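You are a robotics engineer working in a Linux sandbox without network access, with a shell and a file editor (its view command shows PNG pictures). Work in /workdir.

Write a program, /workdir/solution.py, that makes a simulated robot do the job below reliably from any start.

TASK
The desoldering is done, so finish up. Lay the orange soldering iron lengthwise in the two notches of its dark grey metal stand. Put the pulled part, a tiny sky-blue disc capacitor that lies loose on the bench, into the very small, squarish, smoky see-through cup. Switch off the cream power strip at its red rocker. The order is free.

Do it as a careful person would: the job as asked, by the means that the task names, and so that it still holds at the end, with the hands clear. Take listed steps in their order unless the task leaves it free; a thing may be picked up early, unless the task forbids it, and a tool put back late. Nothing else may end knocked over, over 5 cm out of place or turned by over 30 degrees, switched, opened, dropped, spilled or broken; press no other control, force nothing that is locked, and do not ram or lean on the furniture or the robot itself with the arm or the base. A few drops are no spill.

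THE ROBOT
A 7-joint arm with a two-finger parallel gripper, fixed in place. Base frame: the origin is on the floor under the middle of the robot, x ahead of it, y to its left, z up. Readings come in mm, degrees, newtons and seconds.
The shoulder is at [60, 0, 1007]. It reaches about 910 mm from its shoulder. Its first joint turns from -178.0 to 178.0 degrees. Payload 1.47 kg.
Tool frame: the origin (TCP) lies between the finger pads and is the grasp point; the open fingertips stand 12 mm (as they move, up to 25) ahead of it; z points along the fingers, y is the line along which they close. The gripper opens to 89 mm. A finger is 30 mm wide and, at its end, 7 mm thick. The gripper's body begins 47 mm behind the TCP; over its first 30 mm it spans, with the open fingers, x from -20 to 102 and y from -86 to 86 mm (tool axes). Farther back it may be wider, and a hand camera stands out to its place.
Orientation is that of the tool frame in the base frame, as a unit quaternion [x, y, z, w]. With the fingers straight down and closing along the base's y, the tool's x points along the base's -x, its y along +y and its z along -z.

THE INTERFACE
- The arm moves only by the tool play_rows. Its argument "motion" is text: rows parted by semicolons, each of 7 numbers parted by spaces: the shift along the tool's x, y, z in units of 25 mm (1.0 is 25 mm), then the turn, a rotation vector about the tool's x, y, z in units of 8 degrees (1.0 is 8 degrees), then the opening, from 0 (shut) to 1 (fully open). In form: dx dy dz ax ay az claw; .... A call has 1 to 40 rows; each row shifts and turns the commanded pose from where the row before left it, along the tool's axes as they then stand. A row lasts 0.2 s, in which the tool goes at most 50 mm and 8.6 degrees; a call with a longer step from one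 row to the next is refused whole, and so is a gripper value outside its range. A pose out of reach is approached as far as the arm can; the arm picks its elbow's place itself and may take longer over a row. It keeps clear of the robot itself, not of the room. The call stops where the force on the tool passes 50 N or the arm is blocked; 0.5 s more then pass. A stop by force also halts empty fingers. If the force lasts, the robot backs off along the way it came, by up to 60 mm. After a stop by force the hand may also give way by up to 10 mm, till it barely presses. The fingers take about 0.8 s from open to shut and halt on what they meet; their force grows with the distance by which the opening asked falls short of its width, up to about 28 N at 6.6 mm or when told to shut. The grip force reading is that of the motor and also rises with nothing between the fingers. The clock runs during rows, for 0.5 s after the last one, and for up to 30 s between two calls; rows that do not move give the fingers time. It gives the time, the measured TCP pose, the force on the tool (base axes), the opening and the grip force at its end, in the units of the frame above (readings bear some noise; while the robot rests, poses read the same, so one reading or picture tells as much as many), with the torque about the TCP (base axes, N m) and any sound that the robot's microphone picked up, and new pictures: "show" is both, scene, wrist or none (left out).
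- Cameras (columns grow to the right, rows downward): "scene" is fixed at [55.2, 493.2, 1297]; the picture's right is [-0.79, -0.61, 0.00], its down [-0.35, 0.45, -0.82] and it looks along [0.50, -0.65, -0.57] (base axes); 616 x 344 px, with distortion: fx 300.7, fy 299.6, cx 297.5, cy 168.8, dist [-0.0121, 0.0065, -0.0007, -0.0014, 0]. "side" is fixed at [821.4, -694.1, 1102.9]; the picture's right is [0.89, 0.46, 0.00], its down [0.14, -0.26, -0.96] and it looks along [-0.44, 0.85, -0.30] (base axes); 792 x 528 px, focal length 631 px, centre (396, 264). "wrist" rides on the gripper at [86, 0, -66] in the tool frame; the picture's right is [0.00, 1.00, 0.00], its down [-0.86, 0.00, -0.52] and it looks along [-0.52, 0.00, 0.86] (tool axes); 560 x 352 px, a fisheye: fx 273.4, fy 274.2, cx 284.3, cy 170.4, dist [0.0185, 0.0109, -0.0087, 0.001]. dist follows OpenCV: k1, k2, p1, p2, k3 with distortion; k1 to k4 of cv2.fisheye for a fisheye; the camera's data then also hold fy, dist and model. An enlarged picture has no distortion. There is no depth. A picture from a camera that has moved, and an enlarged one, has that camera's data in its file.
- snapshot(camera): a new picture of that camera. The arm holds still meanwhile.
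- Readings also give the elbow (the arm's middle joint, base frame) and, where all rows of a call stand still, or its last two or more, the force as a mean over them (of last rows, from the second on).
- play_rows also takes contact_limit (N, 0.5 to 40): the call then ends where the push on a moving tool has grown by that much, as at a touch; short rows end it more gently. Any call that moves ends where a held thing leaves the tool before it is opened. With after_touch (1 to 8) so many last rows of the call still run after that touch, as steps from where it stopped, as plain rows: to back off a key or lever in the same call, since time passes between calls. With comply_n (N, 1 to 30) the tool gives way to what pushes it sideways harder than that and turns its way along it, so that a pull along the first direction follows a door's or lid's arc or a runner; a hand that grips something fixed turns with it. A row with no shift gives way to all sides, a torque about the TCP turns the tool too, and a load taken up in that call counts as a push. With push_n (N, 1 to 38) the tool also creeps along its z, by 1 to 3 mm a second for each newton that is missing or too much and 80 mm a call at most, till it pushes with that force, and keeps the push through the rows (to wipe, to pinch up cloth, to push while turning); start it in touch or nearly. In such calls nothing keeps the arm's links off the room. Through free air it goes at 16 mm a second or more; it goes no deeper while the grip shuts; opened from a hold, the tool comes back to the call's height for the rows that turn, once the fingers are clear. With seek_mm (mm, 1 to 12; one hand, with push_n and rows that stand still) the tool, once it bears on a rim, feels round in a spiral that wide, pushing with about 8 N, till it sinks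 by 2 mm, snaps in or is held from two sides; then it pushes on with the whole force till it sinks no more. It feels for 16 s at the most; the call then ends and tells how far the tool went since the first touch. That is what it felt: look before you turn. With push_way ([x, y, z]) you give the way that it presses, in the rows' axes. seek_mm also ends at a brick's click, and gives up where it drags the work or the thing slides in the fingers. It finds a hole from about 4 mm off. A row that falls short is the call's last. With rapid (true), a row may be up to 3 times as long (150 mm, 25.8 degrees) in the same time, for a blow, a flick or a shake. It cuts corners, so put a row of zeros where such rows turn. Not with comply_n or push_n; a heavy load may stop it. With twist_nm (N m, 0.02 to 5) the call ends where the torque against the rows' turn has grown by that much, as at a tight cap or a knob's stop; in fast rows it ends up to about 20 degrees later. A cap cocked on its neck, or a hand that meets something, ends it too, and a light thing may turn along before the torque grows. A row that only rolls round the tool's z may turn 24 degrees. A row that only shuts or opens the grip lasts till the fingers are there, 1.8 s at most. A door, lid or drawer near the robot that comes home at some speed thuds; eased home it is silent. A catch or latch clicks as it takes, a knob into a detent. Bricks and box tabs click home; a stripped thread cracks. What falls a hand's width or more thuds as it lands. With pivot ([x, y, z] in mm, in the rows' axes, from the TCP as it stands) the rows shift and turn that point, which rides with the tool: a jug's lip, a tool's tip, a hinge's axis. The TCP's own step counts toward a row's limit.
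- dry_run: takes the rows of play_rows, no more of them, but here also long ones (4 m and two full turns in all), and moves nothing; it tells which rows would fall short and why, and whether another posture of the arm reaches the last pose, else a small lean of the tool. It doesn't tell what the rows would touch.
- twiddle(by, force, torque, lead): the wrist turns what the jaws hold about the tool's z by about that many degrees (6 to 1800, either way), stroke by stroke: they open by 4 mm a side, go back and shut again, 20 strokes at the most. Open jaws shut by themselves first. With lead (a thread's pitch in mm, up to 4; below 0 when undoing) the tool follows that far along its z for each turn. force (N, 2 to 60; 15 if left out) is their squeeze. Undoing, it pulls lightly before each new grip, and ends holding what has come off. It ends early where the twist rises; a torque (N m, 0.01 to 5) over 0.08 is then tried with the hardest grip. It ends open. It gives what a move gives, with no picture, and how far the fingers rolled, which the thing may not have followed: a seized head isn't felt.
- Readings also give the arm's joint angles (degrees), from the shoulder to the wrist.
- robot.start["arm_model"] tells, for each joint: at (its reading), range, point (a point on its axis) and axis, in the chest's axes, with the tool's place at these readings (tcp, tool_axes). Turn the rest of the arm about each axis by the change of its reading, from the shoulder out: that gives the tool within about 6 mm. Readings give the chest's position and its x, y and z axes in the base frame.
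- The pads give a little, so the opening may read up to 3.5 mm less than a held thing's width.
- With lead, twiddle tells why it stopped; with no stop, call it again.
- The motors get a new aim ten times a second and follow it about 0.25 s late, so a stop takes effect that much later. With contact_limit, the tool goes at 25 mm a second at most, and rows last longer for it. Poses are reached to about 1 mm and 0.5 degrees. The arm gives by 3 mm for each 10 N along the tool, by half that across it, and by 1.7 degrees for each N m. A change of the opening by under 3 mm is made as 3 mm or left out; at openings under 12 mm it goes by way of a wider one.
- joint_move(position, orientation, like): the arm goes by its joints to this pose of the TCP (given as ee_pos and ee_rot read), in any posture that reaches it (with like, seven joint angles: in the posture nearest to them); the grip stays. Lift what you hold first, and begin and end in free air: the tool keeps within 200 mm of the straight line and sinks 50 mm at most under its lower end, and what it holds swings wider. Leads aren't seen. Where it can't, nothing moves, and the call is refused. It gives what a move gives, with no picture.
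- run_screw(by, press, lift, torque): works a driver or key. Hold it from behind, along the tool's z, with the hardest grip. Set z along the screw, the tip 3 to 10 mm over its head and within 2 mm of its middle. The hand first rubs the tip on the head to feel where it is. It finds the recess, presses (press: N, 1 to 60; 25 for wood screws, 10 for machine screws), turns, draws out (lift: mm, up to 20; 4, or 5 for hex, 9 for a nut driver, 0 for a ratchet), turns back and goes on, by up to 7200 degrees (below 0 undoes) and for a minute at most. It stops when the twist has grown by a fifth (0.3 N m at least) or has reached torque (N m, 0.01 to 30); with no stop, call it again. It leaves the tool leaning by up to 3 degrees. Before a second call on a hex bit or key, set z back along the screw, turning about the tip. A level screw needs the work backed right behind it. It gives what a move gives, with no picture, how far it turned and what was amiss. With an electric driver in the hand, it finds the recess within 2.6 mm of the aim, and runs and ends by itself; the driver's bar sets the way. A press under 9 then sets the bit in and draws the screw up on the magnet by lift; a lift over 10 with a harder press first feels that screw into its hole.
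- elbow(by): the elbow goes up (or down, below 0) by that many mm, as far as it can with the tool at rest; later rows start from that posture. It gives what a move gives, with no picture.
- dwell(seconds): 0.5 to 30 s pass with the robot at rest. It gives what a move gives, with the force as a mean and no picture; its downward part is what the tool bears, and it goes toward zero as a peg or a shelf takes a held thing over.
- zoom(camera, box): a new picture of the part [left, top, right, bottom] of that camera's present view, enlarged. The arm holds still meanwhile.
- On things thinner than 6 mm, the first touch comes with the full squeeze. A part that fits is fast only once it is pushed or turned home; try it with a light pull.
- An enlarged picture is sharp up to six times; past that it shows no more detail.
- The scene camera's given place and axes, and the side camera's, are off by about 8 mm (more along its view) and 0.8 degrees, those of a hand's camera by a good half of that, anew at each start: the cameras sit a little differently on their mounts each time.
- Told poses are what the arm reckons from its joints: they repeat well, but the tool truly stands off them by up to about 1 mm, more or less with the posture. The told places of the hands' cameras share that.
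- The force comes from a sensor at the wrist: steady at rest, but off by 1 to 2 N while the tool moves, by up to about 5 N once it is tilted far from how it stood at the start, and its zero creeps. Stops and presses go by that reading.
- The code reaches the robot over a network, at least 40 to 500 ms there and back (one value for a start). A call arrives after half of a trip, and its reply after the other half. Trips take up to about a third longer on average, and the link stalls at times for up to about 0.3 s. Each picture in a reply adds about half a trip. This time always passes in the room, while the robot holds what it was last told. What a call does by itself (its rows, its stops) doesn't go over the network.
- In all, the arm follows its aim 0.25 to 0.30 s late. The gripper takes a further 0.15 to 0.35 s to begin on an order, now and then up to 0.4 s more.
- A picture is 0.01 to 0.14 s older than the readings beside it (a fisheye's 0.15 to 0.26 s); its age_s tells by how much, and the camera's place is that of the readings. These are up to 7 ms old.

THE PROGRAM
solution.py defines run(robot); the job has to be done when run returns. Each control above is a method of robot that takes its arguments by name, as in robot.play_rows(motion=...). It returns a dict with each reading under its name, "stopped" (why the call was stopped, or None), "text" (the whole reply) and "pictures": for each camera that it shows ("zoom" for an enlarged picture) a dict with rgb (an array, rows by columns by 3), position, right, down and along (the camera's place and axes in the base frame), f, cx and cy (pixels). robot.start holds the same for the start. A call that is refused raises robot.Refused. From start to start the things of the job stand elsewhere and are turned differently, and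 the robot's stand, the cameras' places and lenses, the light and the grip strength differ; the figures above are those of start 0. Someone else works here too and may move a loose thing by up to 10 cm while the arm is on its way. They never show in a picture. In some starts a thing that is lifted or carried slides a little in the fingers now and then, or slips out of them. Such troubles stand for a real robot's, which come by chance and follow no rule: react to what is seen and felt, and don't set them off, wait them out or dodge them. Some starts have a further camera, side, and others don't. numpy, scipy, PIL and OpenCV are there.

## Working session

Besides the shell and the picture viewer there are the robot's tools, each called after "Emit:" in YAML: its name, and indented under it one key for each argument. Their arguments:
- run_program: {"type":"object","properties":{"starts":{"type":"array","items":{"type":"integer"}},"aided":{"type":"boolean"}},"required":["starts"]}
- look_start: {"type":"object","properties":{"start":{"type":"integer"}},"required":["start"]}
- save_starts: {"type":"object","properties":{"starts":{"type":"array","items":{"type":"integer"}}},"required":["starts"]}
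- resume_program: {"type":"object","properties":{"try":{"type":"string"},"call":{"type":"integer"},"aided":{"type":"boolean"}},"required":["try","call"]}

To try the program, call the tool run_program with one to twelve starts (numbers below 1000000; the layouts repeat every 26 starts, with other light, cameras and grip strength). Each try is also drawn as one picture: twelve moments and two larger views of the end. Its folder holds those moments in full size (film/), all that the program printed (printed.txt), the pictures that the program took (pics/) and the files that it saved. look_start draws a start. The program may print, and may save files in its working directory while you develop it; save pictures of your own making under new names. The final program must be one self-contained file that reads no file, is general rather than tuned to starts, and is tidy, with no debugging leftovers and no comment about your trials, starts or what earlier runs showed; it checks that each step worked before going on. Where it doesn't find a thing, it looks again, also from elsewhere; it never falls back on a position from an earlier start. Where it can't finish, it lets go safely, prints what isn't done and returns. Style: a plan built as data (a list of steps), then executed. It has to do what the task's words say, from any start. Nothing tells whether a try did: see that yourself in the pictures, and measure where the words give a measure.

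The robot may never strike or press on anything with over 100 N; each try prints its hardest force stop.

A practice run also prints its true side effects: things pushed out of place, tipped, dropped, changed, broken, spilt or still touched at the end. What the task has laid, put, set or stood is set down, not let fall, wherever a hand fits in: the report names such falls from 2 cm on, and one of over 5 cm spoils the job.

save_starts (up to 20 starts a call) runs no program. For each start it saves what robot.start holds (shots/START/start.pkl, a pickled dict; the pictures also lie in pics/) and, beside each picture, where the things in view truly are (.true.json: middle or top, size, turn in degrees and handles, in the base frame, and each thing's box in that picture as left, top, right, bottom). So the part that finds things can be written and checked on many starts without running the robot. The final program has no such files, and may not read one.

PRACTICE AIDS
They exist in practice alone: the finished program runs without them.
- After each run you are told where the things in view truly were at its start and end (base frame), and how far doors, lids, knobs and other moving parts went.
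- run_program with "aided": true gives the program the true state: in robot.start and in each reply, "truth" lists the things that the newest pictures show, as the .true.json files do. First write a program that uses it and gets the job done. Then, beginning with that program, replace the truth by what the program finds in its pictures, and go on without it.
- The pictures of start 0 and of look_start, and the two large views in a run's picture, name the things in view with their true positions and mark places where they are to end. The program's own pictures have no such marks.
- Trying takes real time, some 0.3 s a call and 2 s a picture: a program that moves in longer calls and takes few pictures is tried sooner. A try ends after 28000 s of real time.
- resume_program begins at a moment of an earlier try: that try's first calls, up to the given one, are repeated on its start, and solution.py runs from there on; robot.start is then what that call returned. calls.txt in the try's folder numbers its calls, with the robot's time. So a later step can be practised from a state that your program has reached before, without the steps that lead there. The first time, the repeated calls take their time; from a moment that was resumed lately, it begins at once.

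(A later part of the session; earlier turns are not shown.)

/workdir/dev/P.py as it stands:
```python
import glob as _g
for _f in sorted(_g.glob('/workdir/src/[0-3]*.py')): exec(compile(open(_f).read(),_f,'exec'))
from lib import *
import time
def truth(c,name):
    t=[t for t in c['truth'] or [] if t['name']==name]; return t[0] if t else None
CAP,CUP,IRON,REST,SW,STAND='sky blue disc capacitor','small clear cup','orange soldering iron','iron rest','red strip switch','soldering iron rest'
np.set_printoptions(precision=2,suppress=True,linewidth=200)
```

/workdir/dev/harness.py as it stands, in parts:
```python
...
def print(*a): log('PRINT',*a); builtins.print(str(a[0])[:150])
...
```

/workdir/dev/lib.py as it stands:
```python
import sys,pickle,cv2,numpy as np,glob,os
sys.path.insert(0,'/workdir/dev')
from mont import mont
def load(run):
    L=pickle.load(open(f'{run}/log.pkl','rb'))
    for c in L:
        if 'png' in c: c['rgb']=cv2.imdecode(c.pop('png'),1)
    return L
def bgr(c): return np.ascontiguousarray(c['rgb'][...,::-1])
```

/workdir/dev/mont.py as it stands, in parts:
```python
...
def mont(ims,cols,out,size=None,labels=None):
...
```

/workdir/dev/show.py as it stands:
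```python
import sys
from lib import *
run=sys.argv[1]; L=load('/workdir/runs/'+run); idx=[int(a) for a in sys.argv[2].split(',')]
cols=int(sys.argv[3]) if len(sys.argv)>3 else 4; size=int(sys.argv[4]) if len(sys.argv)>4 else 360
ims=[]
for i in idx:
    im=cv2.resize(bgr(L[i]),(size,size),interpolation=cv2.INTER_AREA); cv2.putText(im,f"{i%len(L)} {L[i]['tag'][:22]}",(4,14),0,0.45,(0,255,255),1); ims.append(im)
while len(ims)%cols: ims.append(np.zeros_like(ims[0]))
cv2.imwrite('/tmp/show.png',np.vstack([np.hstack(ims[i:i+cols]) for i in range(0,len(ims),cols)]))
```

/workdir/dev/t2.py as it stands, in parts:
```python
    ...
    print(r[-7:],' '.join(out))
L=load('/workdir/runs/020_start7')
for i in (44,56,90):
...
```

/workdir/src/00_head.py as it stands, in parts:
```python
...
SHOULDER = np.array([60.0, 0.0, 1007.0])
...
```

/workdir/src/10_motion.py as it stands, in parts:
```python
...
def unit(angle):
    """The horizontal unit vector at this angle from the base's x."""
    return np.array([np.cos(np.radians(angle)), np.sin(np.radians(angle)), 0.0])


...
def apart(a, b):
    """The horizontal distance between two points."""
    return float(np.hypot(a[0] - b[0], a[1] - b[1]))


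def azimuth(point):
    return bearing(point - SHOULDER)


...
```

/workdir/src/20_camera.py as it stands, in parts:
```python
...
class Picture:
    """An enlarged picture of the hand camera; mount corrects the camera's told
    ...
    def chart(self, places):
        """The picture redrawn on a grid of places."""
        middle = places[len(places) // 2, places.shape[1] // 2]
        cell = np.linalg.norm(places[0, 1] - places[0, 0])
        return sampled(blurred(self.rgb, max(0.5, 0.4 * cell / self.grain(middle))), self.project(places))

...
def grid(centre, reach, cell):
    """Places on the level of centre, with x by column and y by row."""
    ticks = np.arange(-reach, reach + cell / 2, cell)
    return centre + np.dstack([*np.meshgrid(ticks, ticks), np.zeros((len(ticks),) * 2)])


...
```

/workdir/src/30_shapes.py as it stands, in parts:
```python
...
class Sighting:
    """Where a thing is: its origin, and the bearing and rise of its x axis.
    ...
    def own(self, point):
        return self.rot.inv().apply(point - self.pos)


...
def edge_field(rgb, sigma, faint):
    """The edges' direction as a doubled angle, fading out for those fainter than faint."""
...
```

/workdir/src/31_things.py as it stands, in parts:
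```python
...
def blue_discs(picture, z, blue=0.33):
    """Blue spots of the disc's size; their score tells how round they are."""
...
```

View /tmp/show.png

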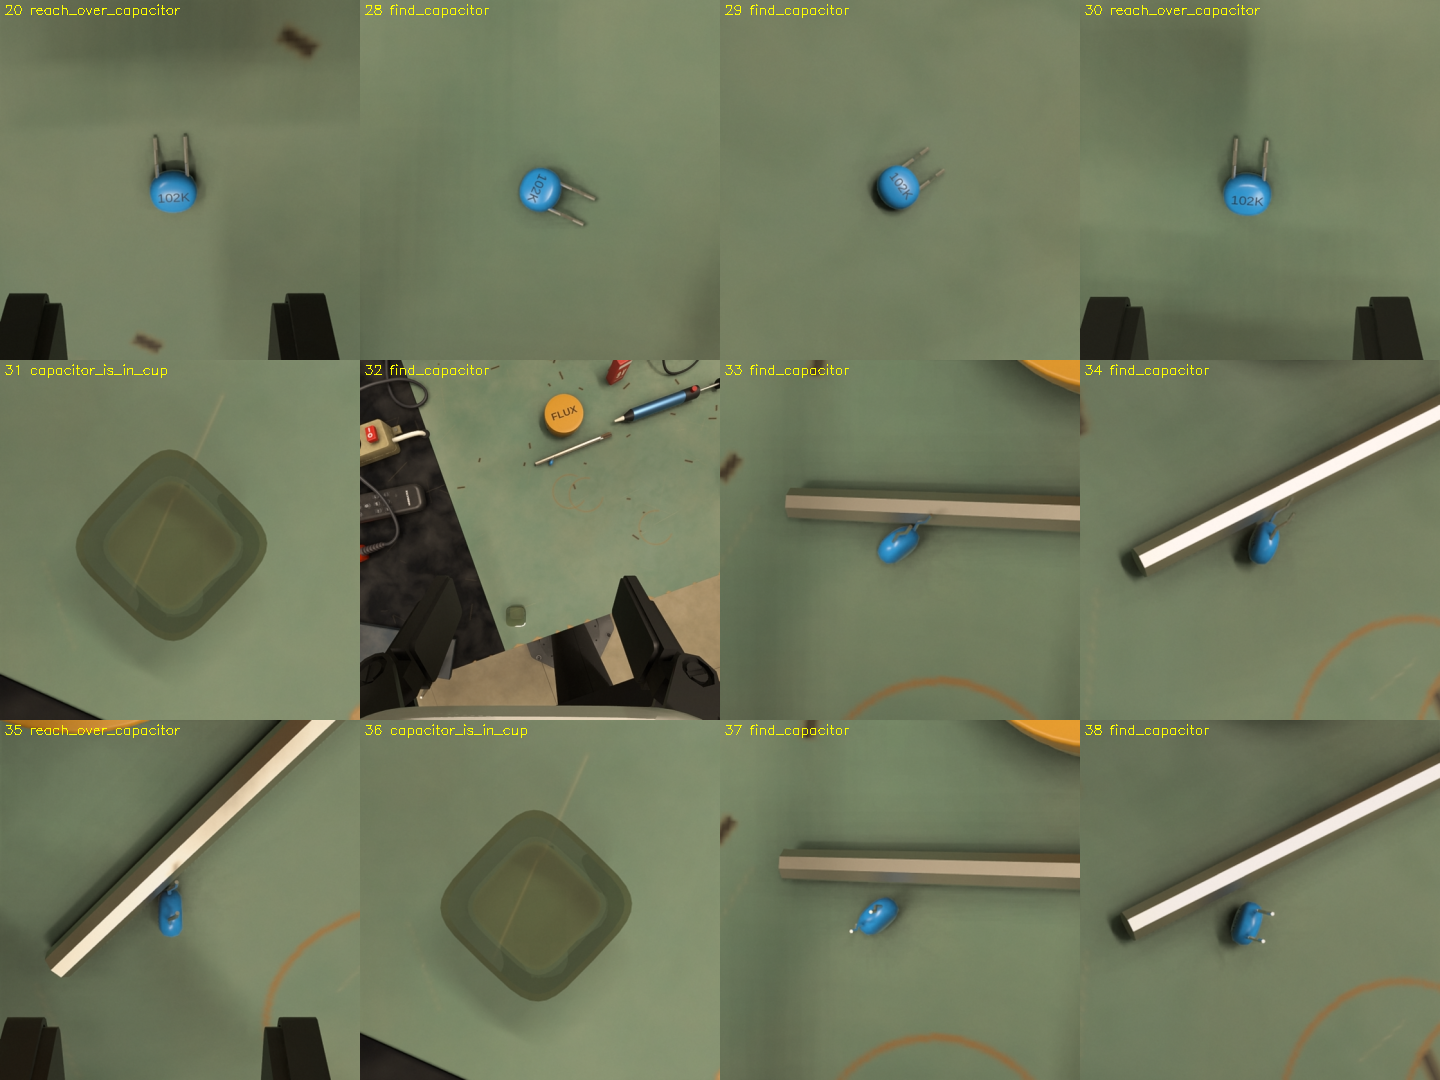

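```bash
cd /workdir && sed -n 58,76p dev/aided2.py; for r in 009_start7 009_start14 009_start15 009_start12 010_start29 010_start22; do echo == $r; ls runs/$r | tr '\n' ' '; cat runs/$r/log.txt runs/$r/printed.txt 2>/dev/null| grep -i -E "capacitor|^ *(touch|shut|lift|cap)" | cut -c1-260 | head -8; done
```

```text
        look('cup',pos(CUP),300,110); look('cap_far',pos(CAP),300,110)
        for _ in range(3):
            C=pos(CAP); y=T[CAP]['yaw']
            p=min((Pose(at_height(C,Z+25),h) for h in (y,y+180)),key=lambda p:abs(posture(p)[0][6]))
            a.claw=.33; a.glide(p.shifted(55*UP)); brief('cap hover'); zoom('cap',284,180,60)
            if apart(C,pos(CAP))<2: break
        a.glide(p.shifted(6*UP),15); zoom('cap_near',284,220,50)
        a.move(p.shifted(-6*UP),.8,contact_limit=2.5); brief('touch')
        a.glide(a.aim.shifted(.6*UP)); a.grip(0); brief('shut')
        a.glide(a.aim.shifted(60*UP),15); brief('lift'); zoom('cap_held',284,220,40); print(T[CAP],a.pose.rot.inv().apply(pos(CAP)-a.pose.pos))
        for _ in range(3):
            U=pos(CUP)
            q=min((Pose(at_height(U,Z+25+75),p.heading+o) for o in range(-90,91,10)),key=lambda q:10*strain(q)+abs(q.heading-p.heading))
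            a.glide(q,25); brief('carry'); zoom('cup_hover',284,190,70)
            if apart(U,pos(CUP))<2: break
        a.glide(q.lifted_to(Z+25+22),10); zoom('cup_low',284,220,60); print(T[CAP],a.pose.rot.inv().apply(pos(CAP)-a.pose.pos))
        a.grip(22); a.glide(a.aim.shifted(60*UP)); a.claw=1
        look('cup_full',U,220,60,near=1); print(T[CAP]); break
      except Setback as e: print('SETBACK',e); brief('')
== 009_start7
calls.txt film film.png log.pkl log.txt pics printed.txt solution.py touch 29.5 [721.0, 210.8, 783.3] F [-0.3, 0.0, 0.2] T [0.0, -0.08, 0.02] w 0.0 J [21, 45, -4, 90, -6, 26, 19] [18, 45, 0, 90, -11, 26, 22] ['stopped in row 13: the force on the tool changed by as much ']
cap hover 48.4 [630.2, 34.9, 799.6] F [-1.0, -0.3, -0.3] T [0.03, -0.15, 0.0] w 29.7 J [1, 31, 2, 103, -2, 46, 89] [3, 31, 0, 103, 0, 46, 88] []
touch 53.0 [630.1, 35.5, 743.7] F [-0.4, -0.2, 0.0] T [0.02, -0.07, 0.01] w 29.7 J [2, 37, 2, 104, -2, 39, 89] [4, 37, 0, 104, 0, 39, 88] ['stopped in row 11: the force on the tool changed by as much ']
shut 55.2 [630.1, 35.7, 744.9] F [-0.8, -0.2, 0.0] T [0.03, -0.12, 0.0] w 8.9 J [2, 37, 2, 104, -2, 39, 89] [4, 37, 0, 104, 0, 39, 88] ['mean force: [-0.68, -0.23, -0.14]']
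lift 56.7 [629.6, 34.9, 804.2] F [-0.6, 0.2, 0.3] T [-0.03, -0.08, -0.01] w 8.9 J [2, 31, 2, 103, -1, 46, 89] [3, 31, 0, 103, 0, 46, 88] []
   MOVED sky blue disc capacitor [630.0, 35.0, 722.0] [630.0, 35.0, 782.0] -85.0 -85.0 at cap_held [629.6  34.9 804.2]
{'name': 'sky blue disc capacitor', 'centre': [630.0, 35.0, 782.0], 'size': [16.0, 9.0, 4.0], 'yaw': -85.0, 'tilt': 0, 'foot_top_z': [780.0, 784.0]} [-0.03060142 -0.43736402 22.19949946]
   MOVED sky blue disc capacitor [630.0, 35.0, 782.0] [570.0, 22.0, 797.0] -85.0 -85.0 at cup_hover [570.5  22.3 819.8]
== 009_start14
calls.txt film film.png log.pkl log.txt pics printed.txt solution.py touch 31.3 [726.4, 164.7, 785.6] F [0.1, 0.0, 0.8] T [-0.01, 0.01, 0.0] w 0.0 J [18, 43, -4, 93, -5, 25, 20] [15, 43, 0, 92, -12, 25, 24] ['stopped in row 13: the force on the tool changed by as much ']
cap hover 54.0 [621.7, -2.9, 800.8] F [0.1, 0.0, 0.6] T [-0.01, 0.02, 0.0] w 29.6 J [0, 29, 0, 106, 0, 45, 90] [0, 29, 0, 106, 0, 45, 90] []
touch 59.0 [621.2, -2.5, 745.4] F [-0.2, 0.2, 0.8] T [-0.03, 0.0, 0.0] w 29.6 J [0, 36, 0, 106, 0, 38, 90] [0, 36, 0, 107, 0, 38, 90] ['stopped in row 11: the force on the tool changed by as much ']
shut 61.5 [621.2, -2.5, 746.7] F [-0.3, 0.0, 0.5] T [-0.01, -0.04, 0.0] w 8.8 J [0, 36, 0, 106, 0, 38, 90] [0, 35, 0, 107, 0, 38, 90] ['mean force: [-0.3, 0.13, 0.4]']
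lift 63.0 [621.0, -3.1, 806.3] F [0.1, 0.0, 0.1] T [0.0, 0.02, 0.01] w 8.8 J [0, 29, -1, 106, 0, 45, 89] [0, 29, 0, 106, 0, 45, 90] []
   MOVED sky blue disc capacitor [621.0, -3.0, 722.0] [621.0, -4.0, 782.0] -90.0 -90.0 at cap_held [621.   -3.1 806.3]
{'name': 'sky blue disc capacitor', 'centre': [621.0, -4.0, 782.0], 'size': [16.0, 9.0, 4.0], 'yaw': -90.0, 'tilt': 0, 'foot_top_z': [780.0, 784.0]} [ 0.86557641  0.03686872 24.30122257]
   MOVED sky blue disc capacitor [621.0, -4.0, 782.0] [374.0, 49.0, 795.0] -90.0 -90.0 at cup_hover [374.1  50.  819.7]
== 009_start15
calls.txt film film.png log.pkl log.txt pics printed.txt solution.py touch 32.5 [737.0, 307.5, 784.4] F [0.1, 1.1, 1.0] T [-0.14, 0.01, -0.05] w 0.0 J [30, 55, -7, 71, -6, 36, 30] [26, 55, 0, 71, -14, 36, 34] ['stopped in row 15: the force on the tool changed by as much ']
cap hover 56.6 [634.3, 137.8, 800.2] F [-0.1, -0.4, 0.1] T [0.05, 0.0, 0.0] w 28.9 J [-2, 36, 18, 98, -14, 49, -69] [13, 34, 0, 98, 0, 48, -78] []
touch 61.3 [633.9, 138.9, 744.7] F [-0.5, 0.2, 1.0] T [-0.02, -0.05, 0.0] w 28.9 J [-1, 42, 16, 98, -16, 43, -67] [14, 40, 0, 98, 0, 41, -77] ['stopped in row 10: the force on the tool changed by as much ']
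shut 63.6 [633.7, 138.8, 745.7] F [-0.2, 0.0, 0.4] T [-0.01, -0.03, 0.01] w 9.0 J [-1, 42, 16, 98, -16, 43, -67] [14, 40, 0, 98, 0, 41, -77] ['mean force: [-0.19, 0.01, 0.43]']
lift 65.1 [634.4, 138.4, 805.9] F [-0.2, 0.3, 0.1] T [-0.04, -0.02, 0.0] w 9.0 J [-2, 35, 18, 98, -14, 49, -69] [13, 34, 0, 98, 0, 49, -78] []
   MOVED sky blue disc capacitor [634.0, 138.0, 722.0] [634.0, 138.0, 782.0] -89.0 -89.0 at cap_held [634.4 138.4 805.9]
{'name': 'sky blue disc capacitor', 'centre': [634.0, 138.0, 782.0], 'size': [16.0, 9.0, 4.0], 'yaw': -89.0, 'tilt': 0, 'foot_top_z': [780.0, 785.0]} [-0.46075665 -0.40730487 23.89878252]
   MOVED sky blue disc capacitor [634.0, 138.0, 782.0] [438.0, 80.0, 797.0] -89.0 -89.0 at cup_hover [437.5  81.1 820.6]
== 009_start12
calls.txt film film.png log.pkl log.txt pics printed.txt solution.py touch 28.4 [672.8, 105.7, 784.7] F [0.3, 0.0, 0.7] T [0.0, 0.0, 0.01] w 0.0 J [18, 34, -8, 111, -4, 17, 21] [10, 33, 0, 111, -16, 17, 30] ['stopped in row 13: the force on the tool changed by as much ']
cap hover 49.8 [551.5, -51.3, 800.3] F [0.2, 0.1, 0.5] T [0.0, 0.03, -0.01] w 28.8 J [-9, 19, 3, 123, -2, 38, -89] [-6, 19, 0, 123, 0, 38, -90] []
touch 54.0 [551.7, -51.5, 744.9] F [-0.1, 0.2, 1.1] T [-0.02, -0.02, 0.0] w 28.8 J [-9, 26, 3, 123, -2, 31, -88] [-6, 26, 0, 123, 0, 31, -90] ['stopped in row 10: the force on the tool changed by as much ']
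shut 56.1 [551.7, -51.4, 745.9] F [-0.2, 0.3, 0.3] T [-0.04, -0.02, 0.01] w 8.8 J [-9, 26, 3, 123, -2, 31, -88] [-6, 26, 0, 123, 0, 31, -90] ['mean force: [-0.14, 0.31, 0.27]']
lift 57.5 [550.9, -52.0, 805.3] F [-0.3, 0.0, 0.0] T [0.0, -0.04, -0.02] w 8.8 J [-10, 18, 4, 123, -2, 39, -89] [-6, 18, 0, 123, 0, 39, -90] []
   MOVED sky blue disc capacitor [551.0, -51.0, 722.0] [551.0, -52.0, 782.0] -96.0 -95.0 at cap_held [550.9 -52.  805.3]
{'name': 'sky blue disc capacitor', 'centre': [551.0, -52.0, 782.0], 'size': [16.0, 9.0, 4.0], 'yaw': -95.0, 'tilt': 0, 'foot_top_z': [780.0, 784.0]} [-2.07345657e-02  1.34089361e-01  2.32998195e+01]
   MOVED sky blue disc capacitor [551.0, -52.0, 782.0] [337.0, -185.0, 796.0] -95.0 -95.0 at cup_hover [ 337.  -185.1  820.2]
== 010_start29
calls.txt film film.png log.pkl log.txt pics printed.txt solution.py touch 27.7 [675.2, 206.9, 784.6] F [0.2, -0.1, 0.1] T [0.01, -0.02, 0.02] w 0.0 J [23, 37, -5, 104, -5, 20, 18] [19, 37, 0, 104, -12, 20, 23] ['stopped in row 12: the force on the tool changed by as much ']
cap hover 54.6 [588.4, 27.9, 800.2] F [0.0, 0.0, -0.2] T [0.01, 0.0, 0.01] w 29.0 J [4, 24, -1, 114, 1, 42, 85] [3, 24, 0, 114, 0, 42, 85] []
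touch 59.0 [588.6, 28.1, 745.3] F [-0.3, 0.1, 0.3] T [-0.03, -0.02, 0.0] w 29.0 J [4, 31, -1, 114, 1, 35, 85] [3, 31, 0, 114, 0, 35, 86] ['stopped in row 10: the force on the tool changed by as much ']
shut 61.1 [588.8, 28.3, 746.4] F [0.0, 0.0, 0.0] T [-0.01, 0.01, 0.0] w 8.8 J [4, 31, -1, 114, 1, 35, 85] [3, 31, 0, 114, 0, 35, 86] ['mean force: [-0.08, 0.02, -0.03]']
lift 62.5 [588.3, 27.9, 805.7] F [-0.1, 0.1, -0.2] T [-0.02, 0.0, 0.0] w 8.8 J [4, 24, -1, 114, 1, 43, 85] [3, 24, 0, 114, 0, 42, 86] []
   MOVED sky blue disc capacitor [588.0, 27.0, 722.0] [589.0, 27.0, 782.0] -83.0 -83.0 at cap_held [588.3  27.9 805.7]
{'name': 'sky blue disc capacitor', 'centre': [589.0, 27.0, 782.0], 'size': [16.0, 9.0, 4.0], 'yaw': -83.0, 'tilt': 0, 'foot_top_z': [780.0, 784.0]} [ 1.05195738 -0.64405843 23.69532811]
   MOVED sky blue disc capacitor [589.0, 27.0, 782.0] [505.0, -46.0, 795.0] -83.0 -84.0 at cup_hover [504.7 -44.9 818.9]
== 010_start22
calls.txt film film.png log.pkl log.txt pics printed.txt solution.py touch 31.7 [770.7, 176.9, 784.7] F [-0.2, -0.5, 0.7] T [0.08, -0.04, 0.04] w 0.0 J [17, 52, -3, 76, -5, 32, 19] [15, 52, 0, 76, -9, 33, 22] ['stopped in row 11: the force on the tool changed by as much ']
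cap hover 55.1 [665.2, 9.4, 800.9] F [0.0, -0.2, -0.2] T [0.02, -0.01, 0.0] w 28.7 J [-1, 37, 3, 93, -2, 50, -87] [1, 37, 0, 94, 0, 50, -89] []
touch 59.7 [665.2, 9.0, 745.1] F [-0.1, -0.2, 0.6] T [0.02, 0.02, -0.01] w 28.7 J [-2, 43, 3, 94, -3, 44, -87] [1, 43, 0, 94, 0, 44, -89] ['stopped in row 11: the force on the tool changed by as much ']
shut 62.0 [665.4, 9.1, 745.9] F [0.0, 0.0, 0.3] T [0.0, 0.0, -0.01] w 8.8 J [-2, 43, 3, 94, -3, 44, -87] [1, 42, 0, 94, 0, 44, -89] ['mean force: [-0.13, -0.16, 0.23]']
lift 63.6 [664.9, 9.2, 805.6] F [0.4, -0.9, 0.1] T [0.14, 0.06, -0.02] w 8.8 J [-2, 36, 3, 93, -3, 50, -87] [1, 36, 0, 93, 0, 50, -89] []
   MOVED sky blue disc capacitor [665.0, 9.0, 722.0] [665.0, 10.0, 782.0] -90.0 -90.0 at cap_held [664.9   9.2 805.6]
{'name': 'sky blue disc capacitor', 'centre': [665.0, 10.0, 782.0], 'size': [16.0, 9.0, 4.0], 'yaw': -90.0, 'tilt': 0, 'foot_top_z': [780.0, 784.0]} [ 0.86703718  0.0976421  23.5976421 ]
   MOVED sky blue disc capacitor [665.0, 10.0, 782.0] [404.0, 17.0, 796.0] -90.0 -90.0 at cup_hover [404.   16.6 819.5]
```

```bash
cd /workdir/dev && cat > t4.py <<'E'
from P import *
for r in sorted(glob.glob('/workdir/runs/021_start*')):
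    L=load(r); d=[]
    for c in L:
        R=Rotation.from_quat(c['quat']); d.append(R.inv().apply(np.array(c['position'])-c['tcp']))
    d=np.array(d); e=np.linalg.norm(d-np.median(d,0),axis=1); print(r[-7:],np.median(d,0),np.percentile(e,[50,90,100]),[k for k in L[5] if k not in('rgb','truth')] if r.endswith('t1') else '')
L=load('/workdir/runs/021_start14')
for i,c in enumerate(L):
    if c['tag'] in('reach_over_capacitor','find_capacitor') and i>30:
        p=Picture(c,c['mount']); print(i,c['tag'],[(d.pos.round(1).tolist(),round(d.score,2)) for d in blue_discs(p,724.5)][:3])
E
python3 t4.py;  python3 show.py 021_start14 39,43,47,38; grep -B1 -h "left the tool" ../runs/021_start15/log.txt | cut -c1-150
```

```text
_start1 [ 86.42  -0.24 -64.87] [0.35 0.67 1.17] ['position', 'right', 'down', 'along', 'f', 'cx', 'cy', 'age_s', 'tag', 'tcp', 'quat', 'width', 'mount', 'bench']
start10 [ 86.52  -0.34 -65.01] [0.35 0.68 1.34] 
start11 [ 86.45  -0.31 -64.95] [0.38 0.8  3.61] 
start12 [ 86.48  -0.28 -64.98] [0.3  0.55 1.3 ] 
start13 [ 86.51  -0.29 -64.98] [0.39 1.21 3.16] 
start14 [ 86.49  -0.27 -64.96] [0.45 0.94 2.07] 
start15 [ 86.5   -0.32 -65.  ] [0.42 0.99 2.79] 
start16 [ 86.43  -0.29 -64.96] [0.29 0.54 0.65] 
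_start2 [ 86.5   -0.27 -64.94] [0.32 0.83 2.84] 
_start9 [ 86.46  -0.22 -64.94] [0.33 0.93 2.35] 
32 find_capacitor [([597.6, -91.1, 724.5], np.float64(0.84))]
33 find_capacitor [([598.6, -94.0, 724.5], np.float64(0.56))]
34 find_capacitor [([598.1, -92.6, 724.5], np.float64(0.52))]
35 reach_over_capacitor [([598.0, -92.2, 724.5], np.float64(0.42))]
37 find_capacitor [([595.7, -89.3, 724.5], np.float64(0.56))]
38 find_capacitor [([595.2, -89.6, 724.5], np.float64(0.52))]
39 reach_over_capacitor []
41 find_capacitor [([595.5, -89.5, 724.5], np.float64(0.56))]
42 find_capacitor [([595.3, -89.5, 724.5], np.float64(0.52))]
43 reach_over_capacitor []
45 find_capacitor [([595.6, -89.3, 724.5], np.float64(0.56))]
46 find_capacitor [([595.1, -89.3, 724.5], np.float64(0.51))]
47 reach_over_capacitor []
49 find_capacitor [([596.0, -89.5, 724.5], np.float64(0.53))]
50 find_capacitor [([595.1, -88.6, 724.5], np.float64(0.52))]
51 reach_over_capacitor []
STEP carry_capacitor_to_cup
  57 play_ 9 88.5 [497.3, 98.3, 817.2] F [0.6, 0.2, 0.1] w 0.0 J [45, 11, -32, 132, 10, 38, -82] ['stopped in row 7: the held thing left the tool; the
PRINT Setback while trying to put the capacitor into the cup: stopped in row 7: the held thing left the tool; the commanded pose is now the measured o
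--
  137 play_ 1 210.4 [567.9, 484.5, 749.4] F [-0.3, -0.2, -0.1] w 27.3 J [43, 64, 1, 53, 0, 63, -48] 
  138 play_ 7 212.0 [567.3, 484.3, 798.7] F [-0.4, -0.1, 0.0] w 0.0 J [43, 60, 1, 52, 0, 68, -48] ['stopped in row 5: the held thing left the tool; th
PRINT Setback while trying to lay the iron in its stand: stopped in row 5: the held thing left the tool; the commanded pose is now the measured one
```

View /tmp/show.png

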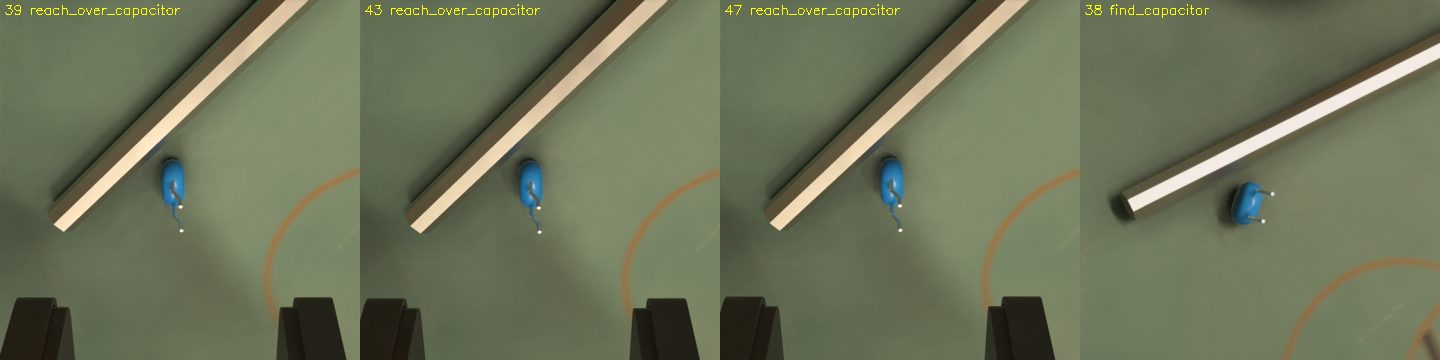

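```bash
cd /workdir/dev && cat > t5.py <<'E'
from P import *
L=pickle.load(open('layouts.pkl','rb'))
names={}
for k in sorted(L):
    if k>25: continue
    T=L[k]; a=np.array(T[CAP]['centre']); b=np.array(T[CUP]['centre'])
    path=np.array([SHOULDER+(apart(a,SHOULDER)*(1-s)+apart(b,SHOULDER)*s)*unit(azimuth(a)*(1-s)+azimuth(b)*s) for s in np.linspace(0,1,40)])
    out=[]
    for n,t in T.items():
        if 'foot_top_z' in t and 'centre' in t and t['foot_top_z'][1]>748 and 'cord' not in n:
            s=Sighting(np.array(t['centre'],float),t['yaw']); o=np.abs(s.own(path))[:,:2]-np.array(t['size'][:2])/2
            d=np.linalg.norm(np.maximum(o,0),axis=1).min(); names[n]=t['foot_top_z'][1]-720
            if d<110: out.append((n,round(d)))
    print(k,round(apart(a,b)),out)
print(names)
E
python3 t5.py
```

```text
0 259 []
1 165 []
2 129 []
3 109 []
4 258 []
5 256 []
6 173 [('soldering iron rest', 80)]
7 60 []
8 136 []
9 67 []
10 195 []
11 174 []
12 252 []
13 114 []
14 253 []
15 205 []
16 302 []
17 106 []
18 159 []
19 270 []
20 239 []
21 198 []
22 260 [('soldering iron rest', 100)]
23 246 []
24 228 [('soldering iron rest', 66)]
25 67 []
{'orange soldering iron': 41.0, 'soldering iron rest': 67.0, 'black iron plug': 44.0, 'brass wool tip cleaner': 40.0, 'fat black capacitor': 33.0, 'big navy capacitor': 31.0, 'block battery': 48.0, 'steel parts dish': 42.0, 'reel of solder wire': 35.0, 'long screwdriver': 31.0, 'olive power supply board': 36.0, 'small black capacitor': 42.0, 'teal multimeter': 42.0, 'small grey capacitor': 42.0}
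```

```bash
cd /workdir/dev && cat > t6.py <<'E'
from P import *
ims=[]
for r,idx in [('021_start14',[7,23,28,33,34,37]),('021_start2',[9]),('021_start9',[7]),('021_start11',[7]),('021_start16',[7]),('020_start7',[7]),('020_start6',[85])]:
    L=load('/workdir/runs/'+r)
    for i in idx:
        c=L[i]; p=Picture(c,c['mount']); t=truth(c,CAP); pos=np.array(t['centre'],float)
        pl=grid(pos,42,1.0); ch=p.chart(pl); s=np.linalg.norm(edge_field(ch,1.0,0.3),axis=2)
        v=ch.copy().astype(np.uint8); w=v.copy(); w[s>0.4]=(255,255,0); w[s>0.5]=(255,128,0); w[s>0.6]=(255,0,0)
        ims.append(cv2.resize(np.hstack([v,w])[...,::-1],None,fx=2.8,fy=2.8,interpolation=cv2.INTER_NEAREST))
mont(ims,3,'/tmp/a.png')
E
python3 t6.py
```

```text
(no output)
```

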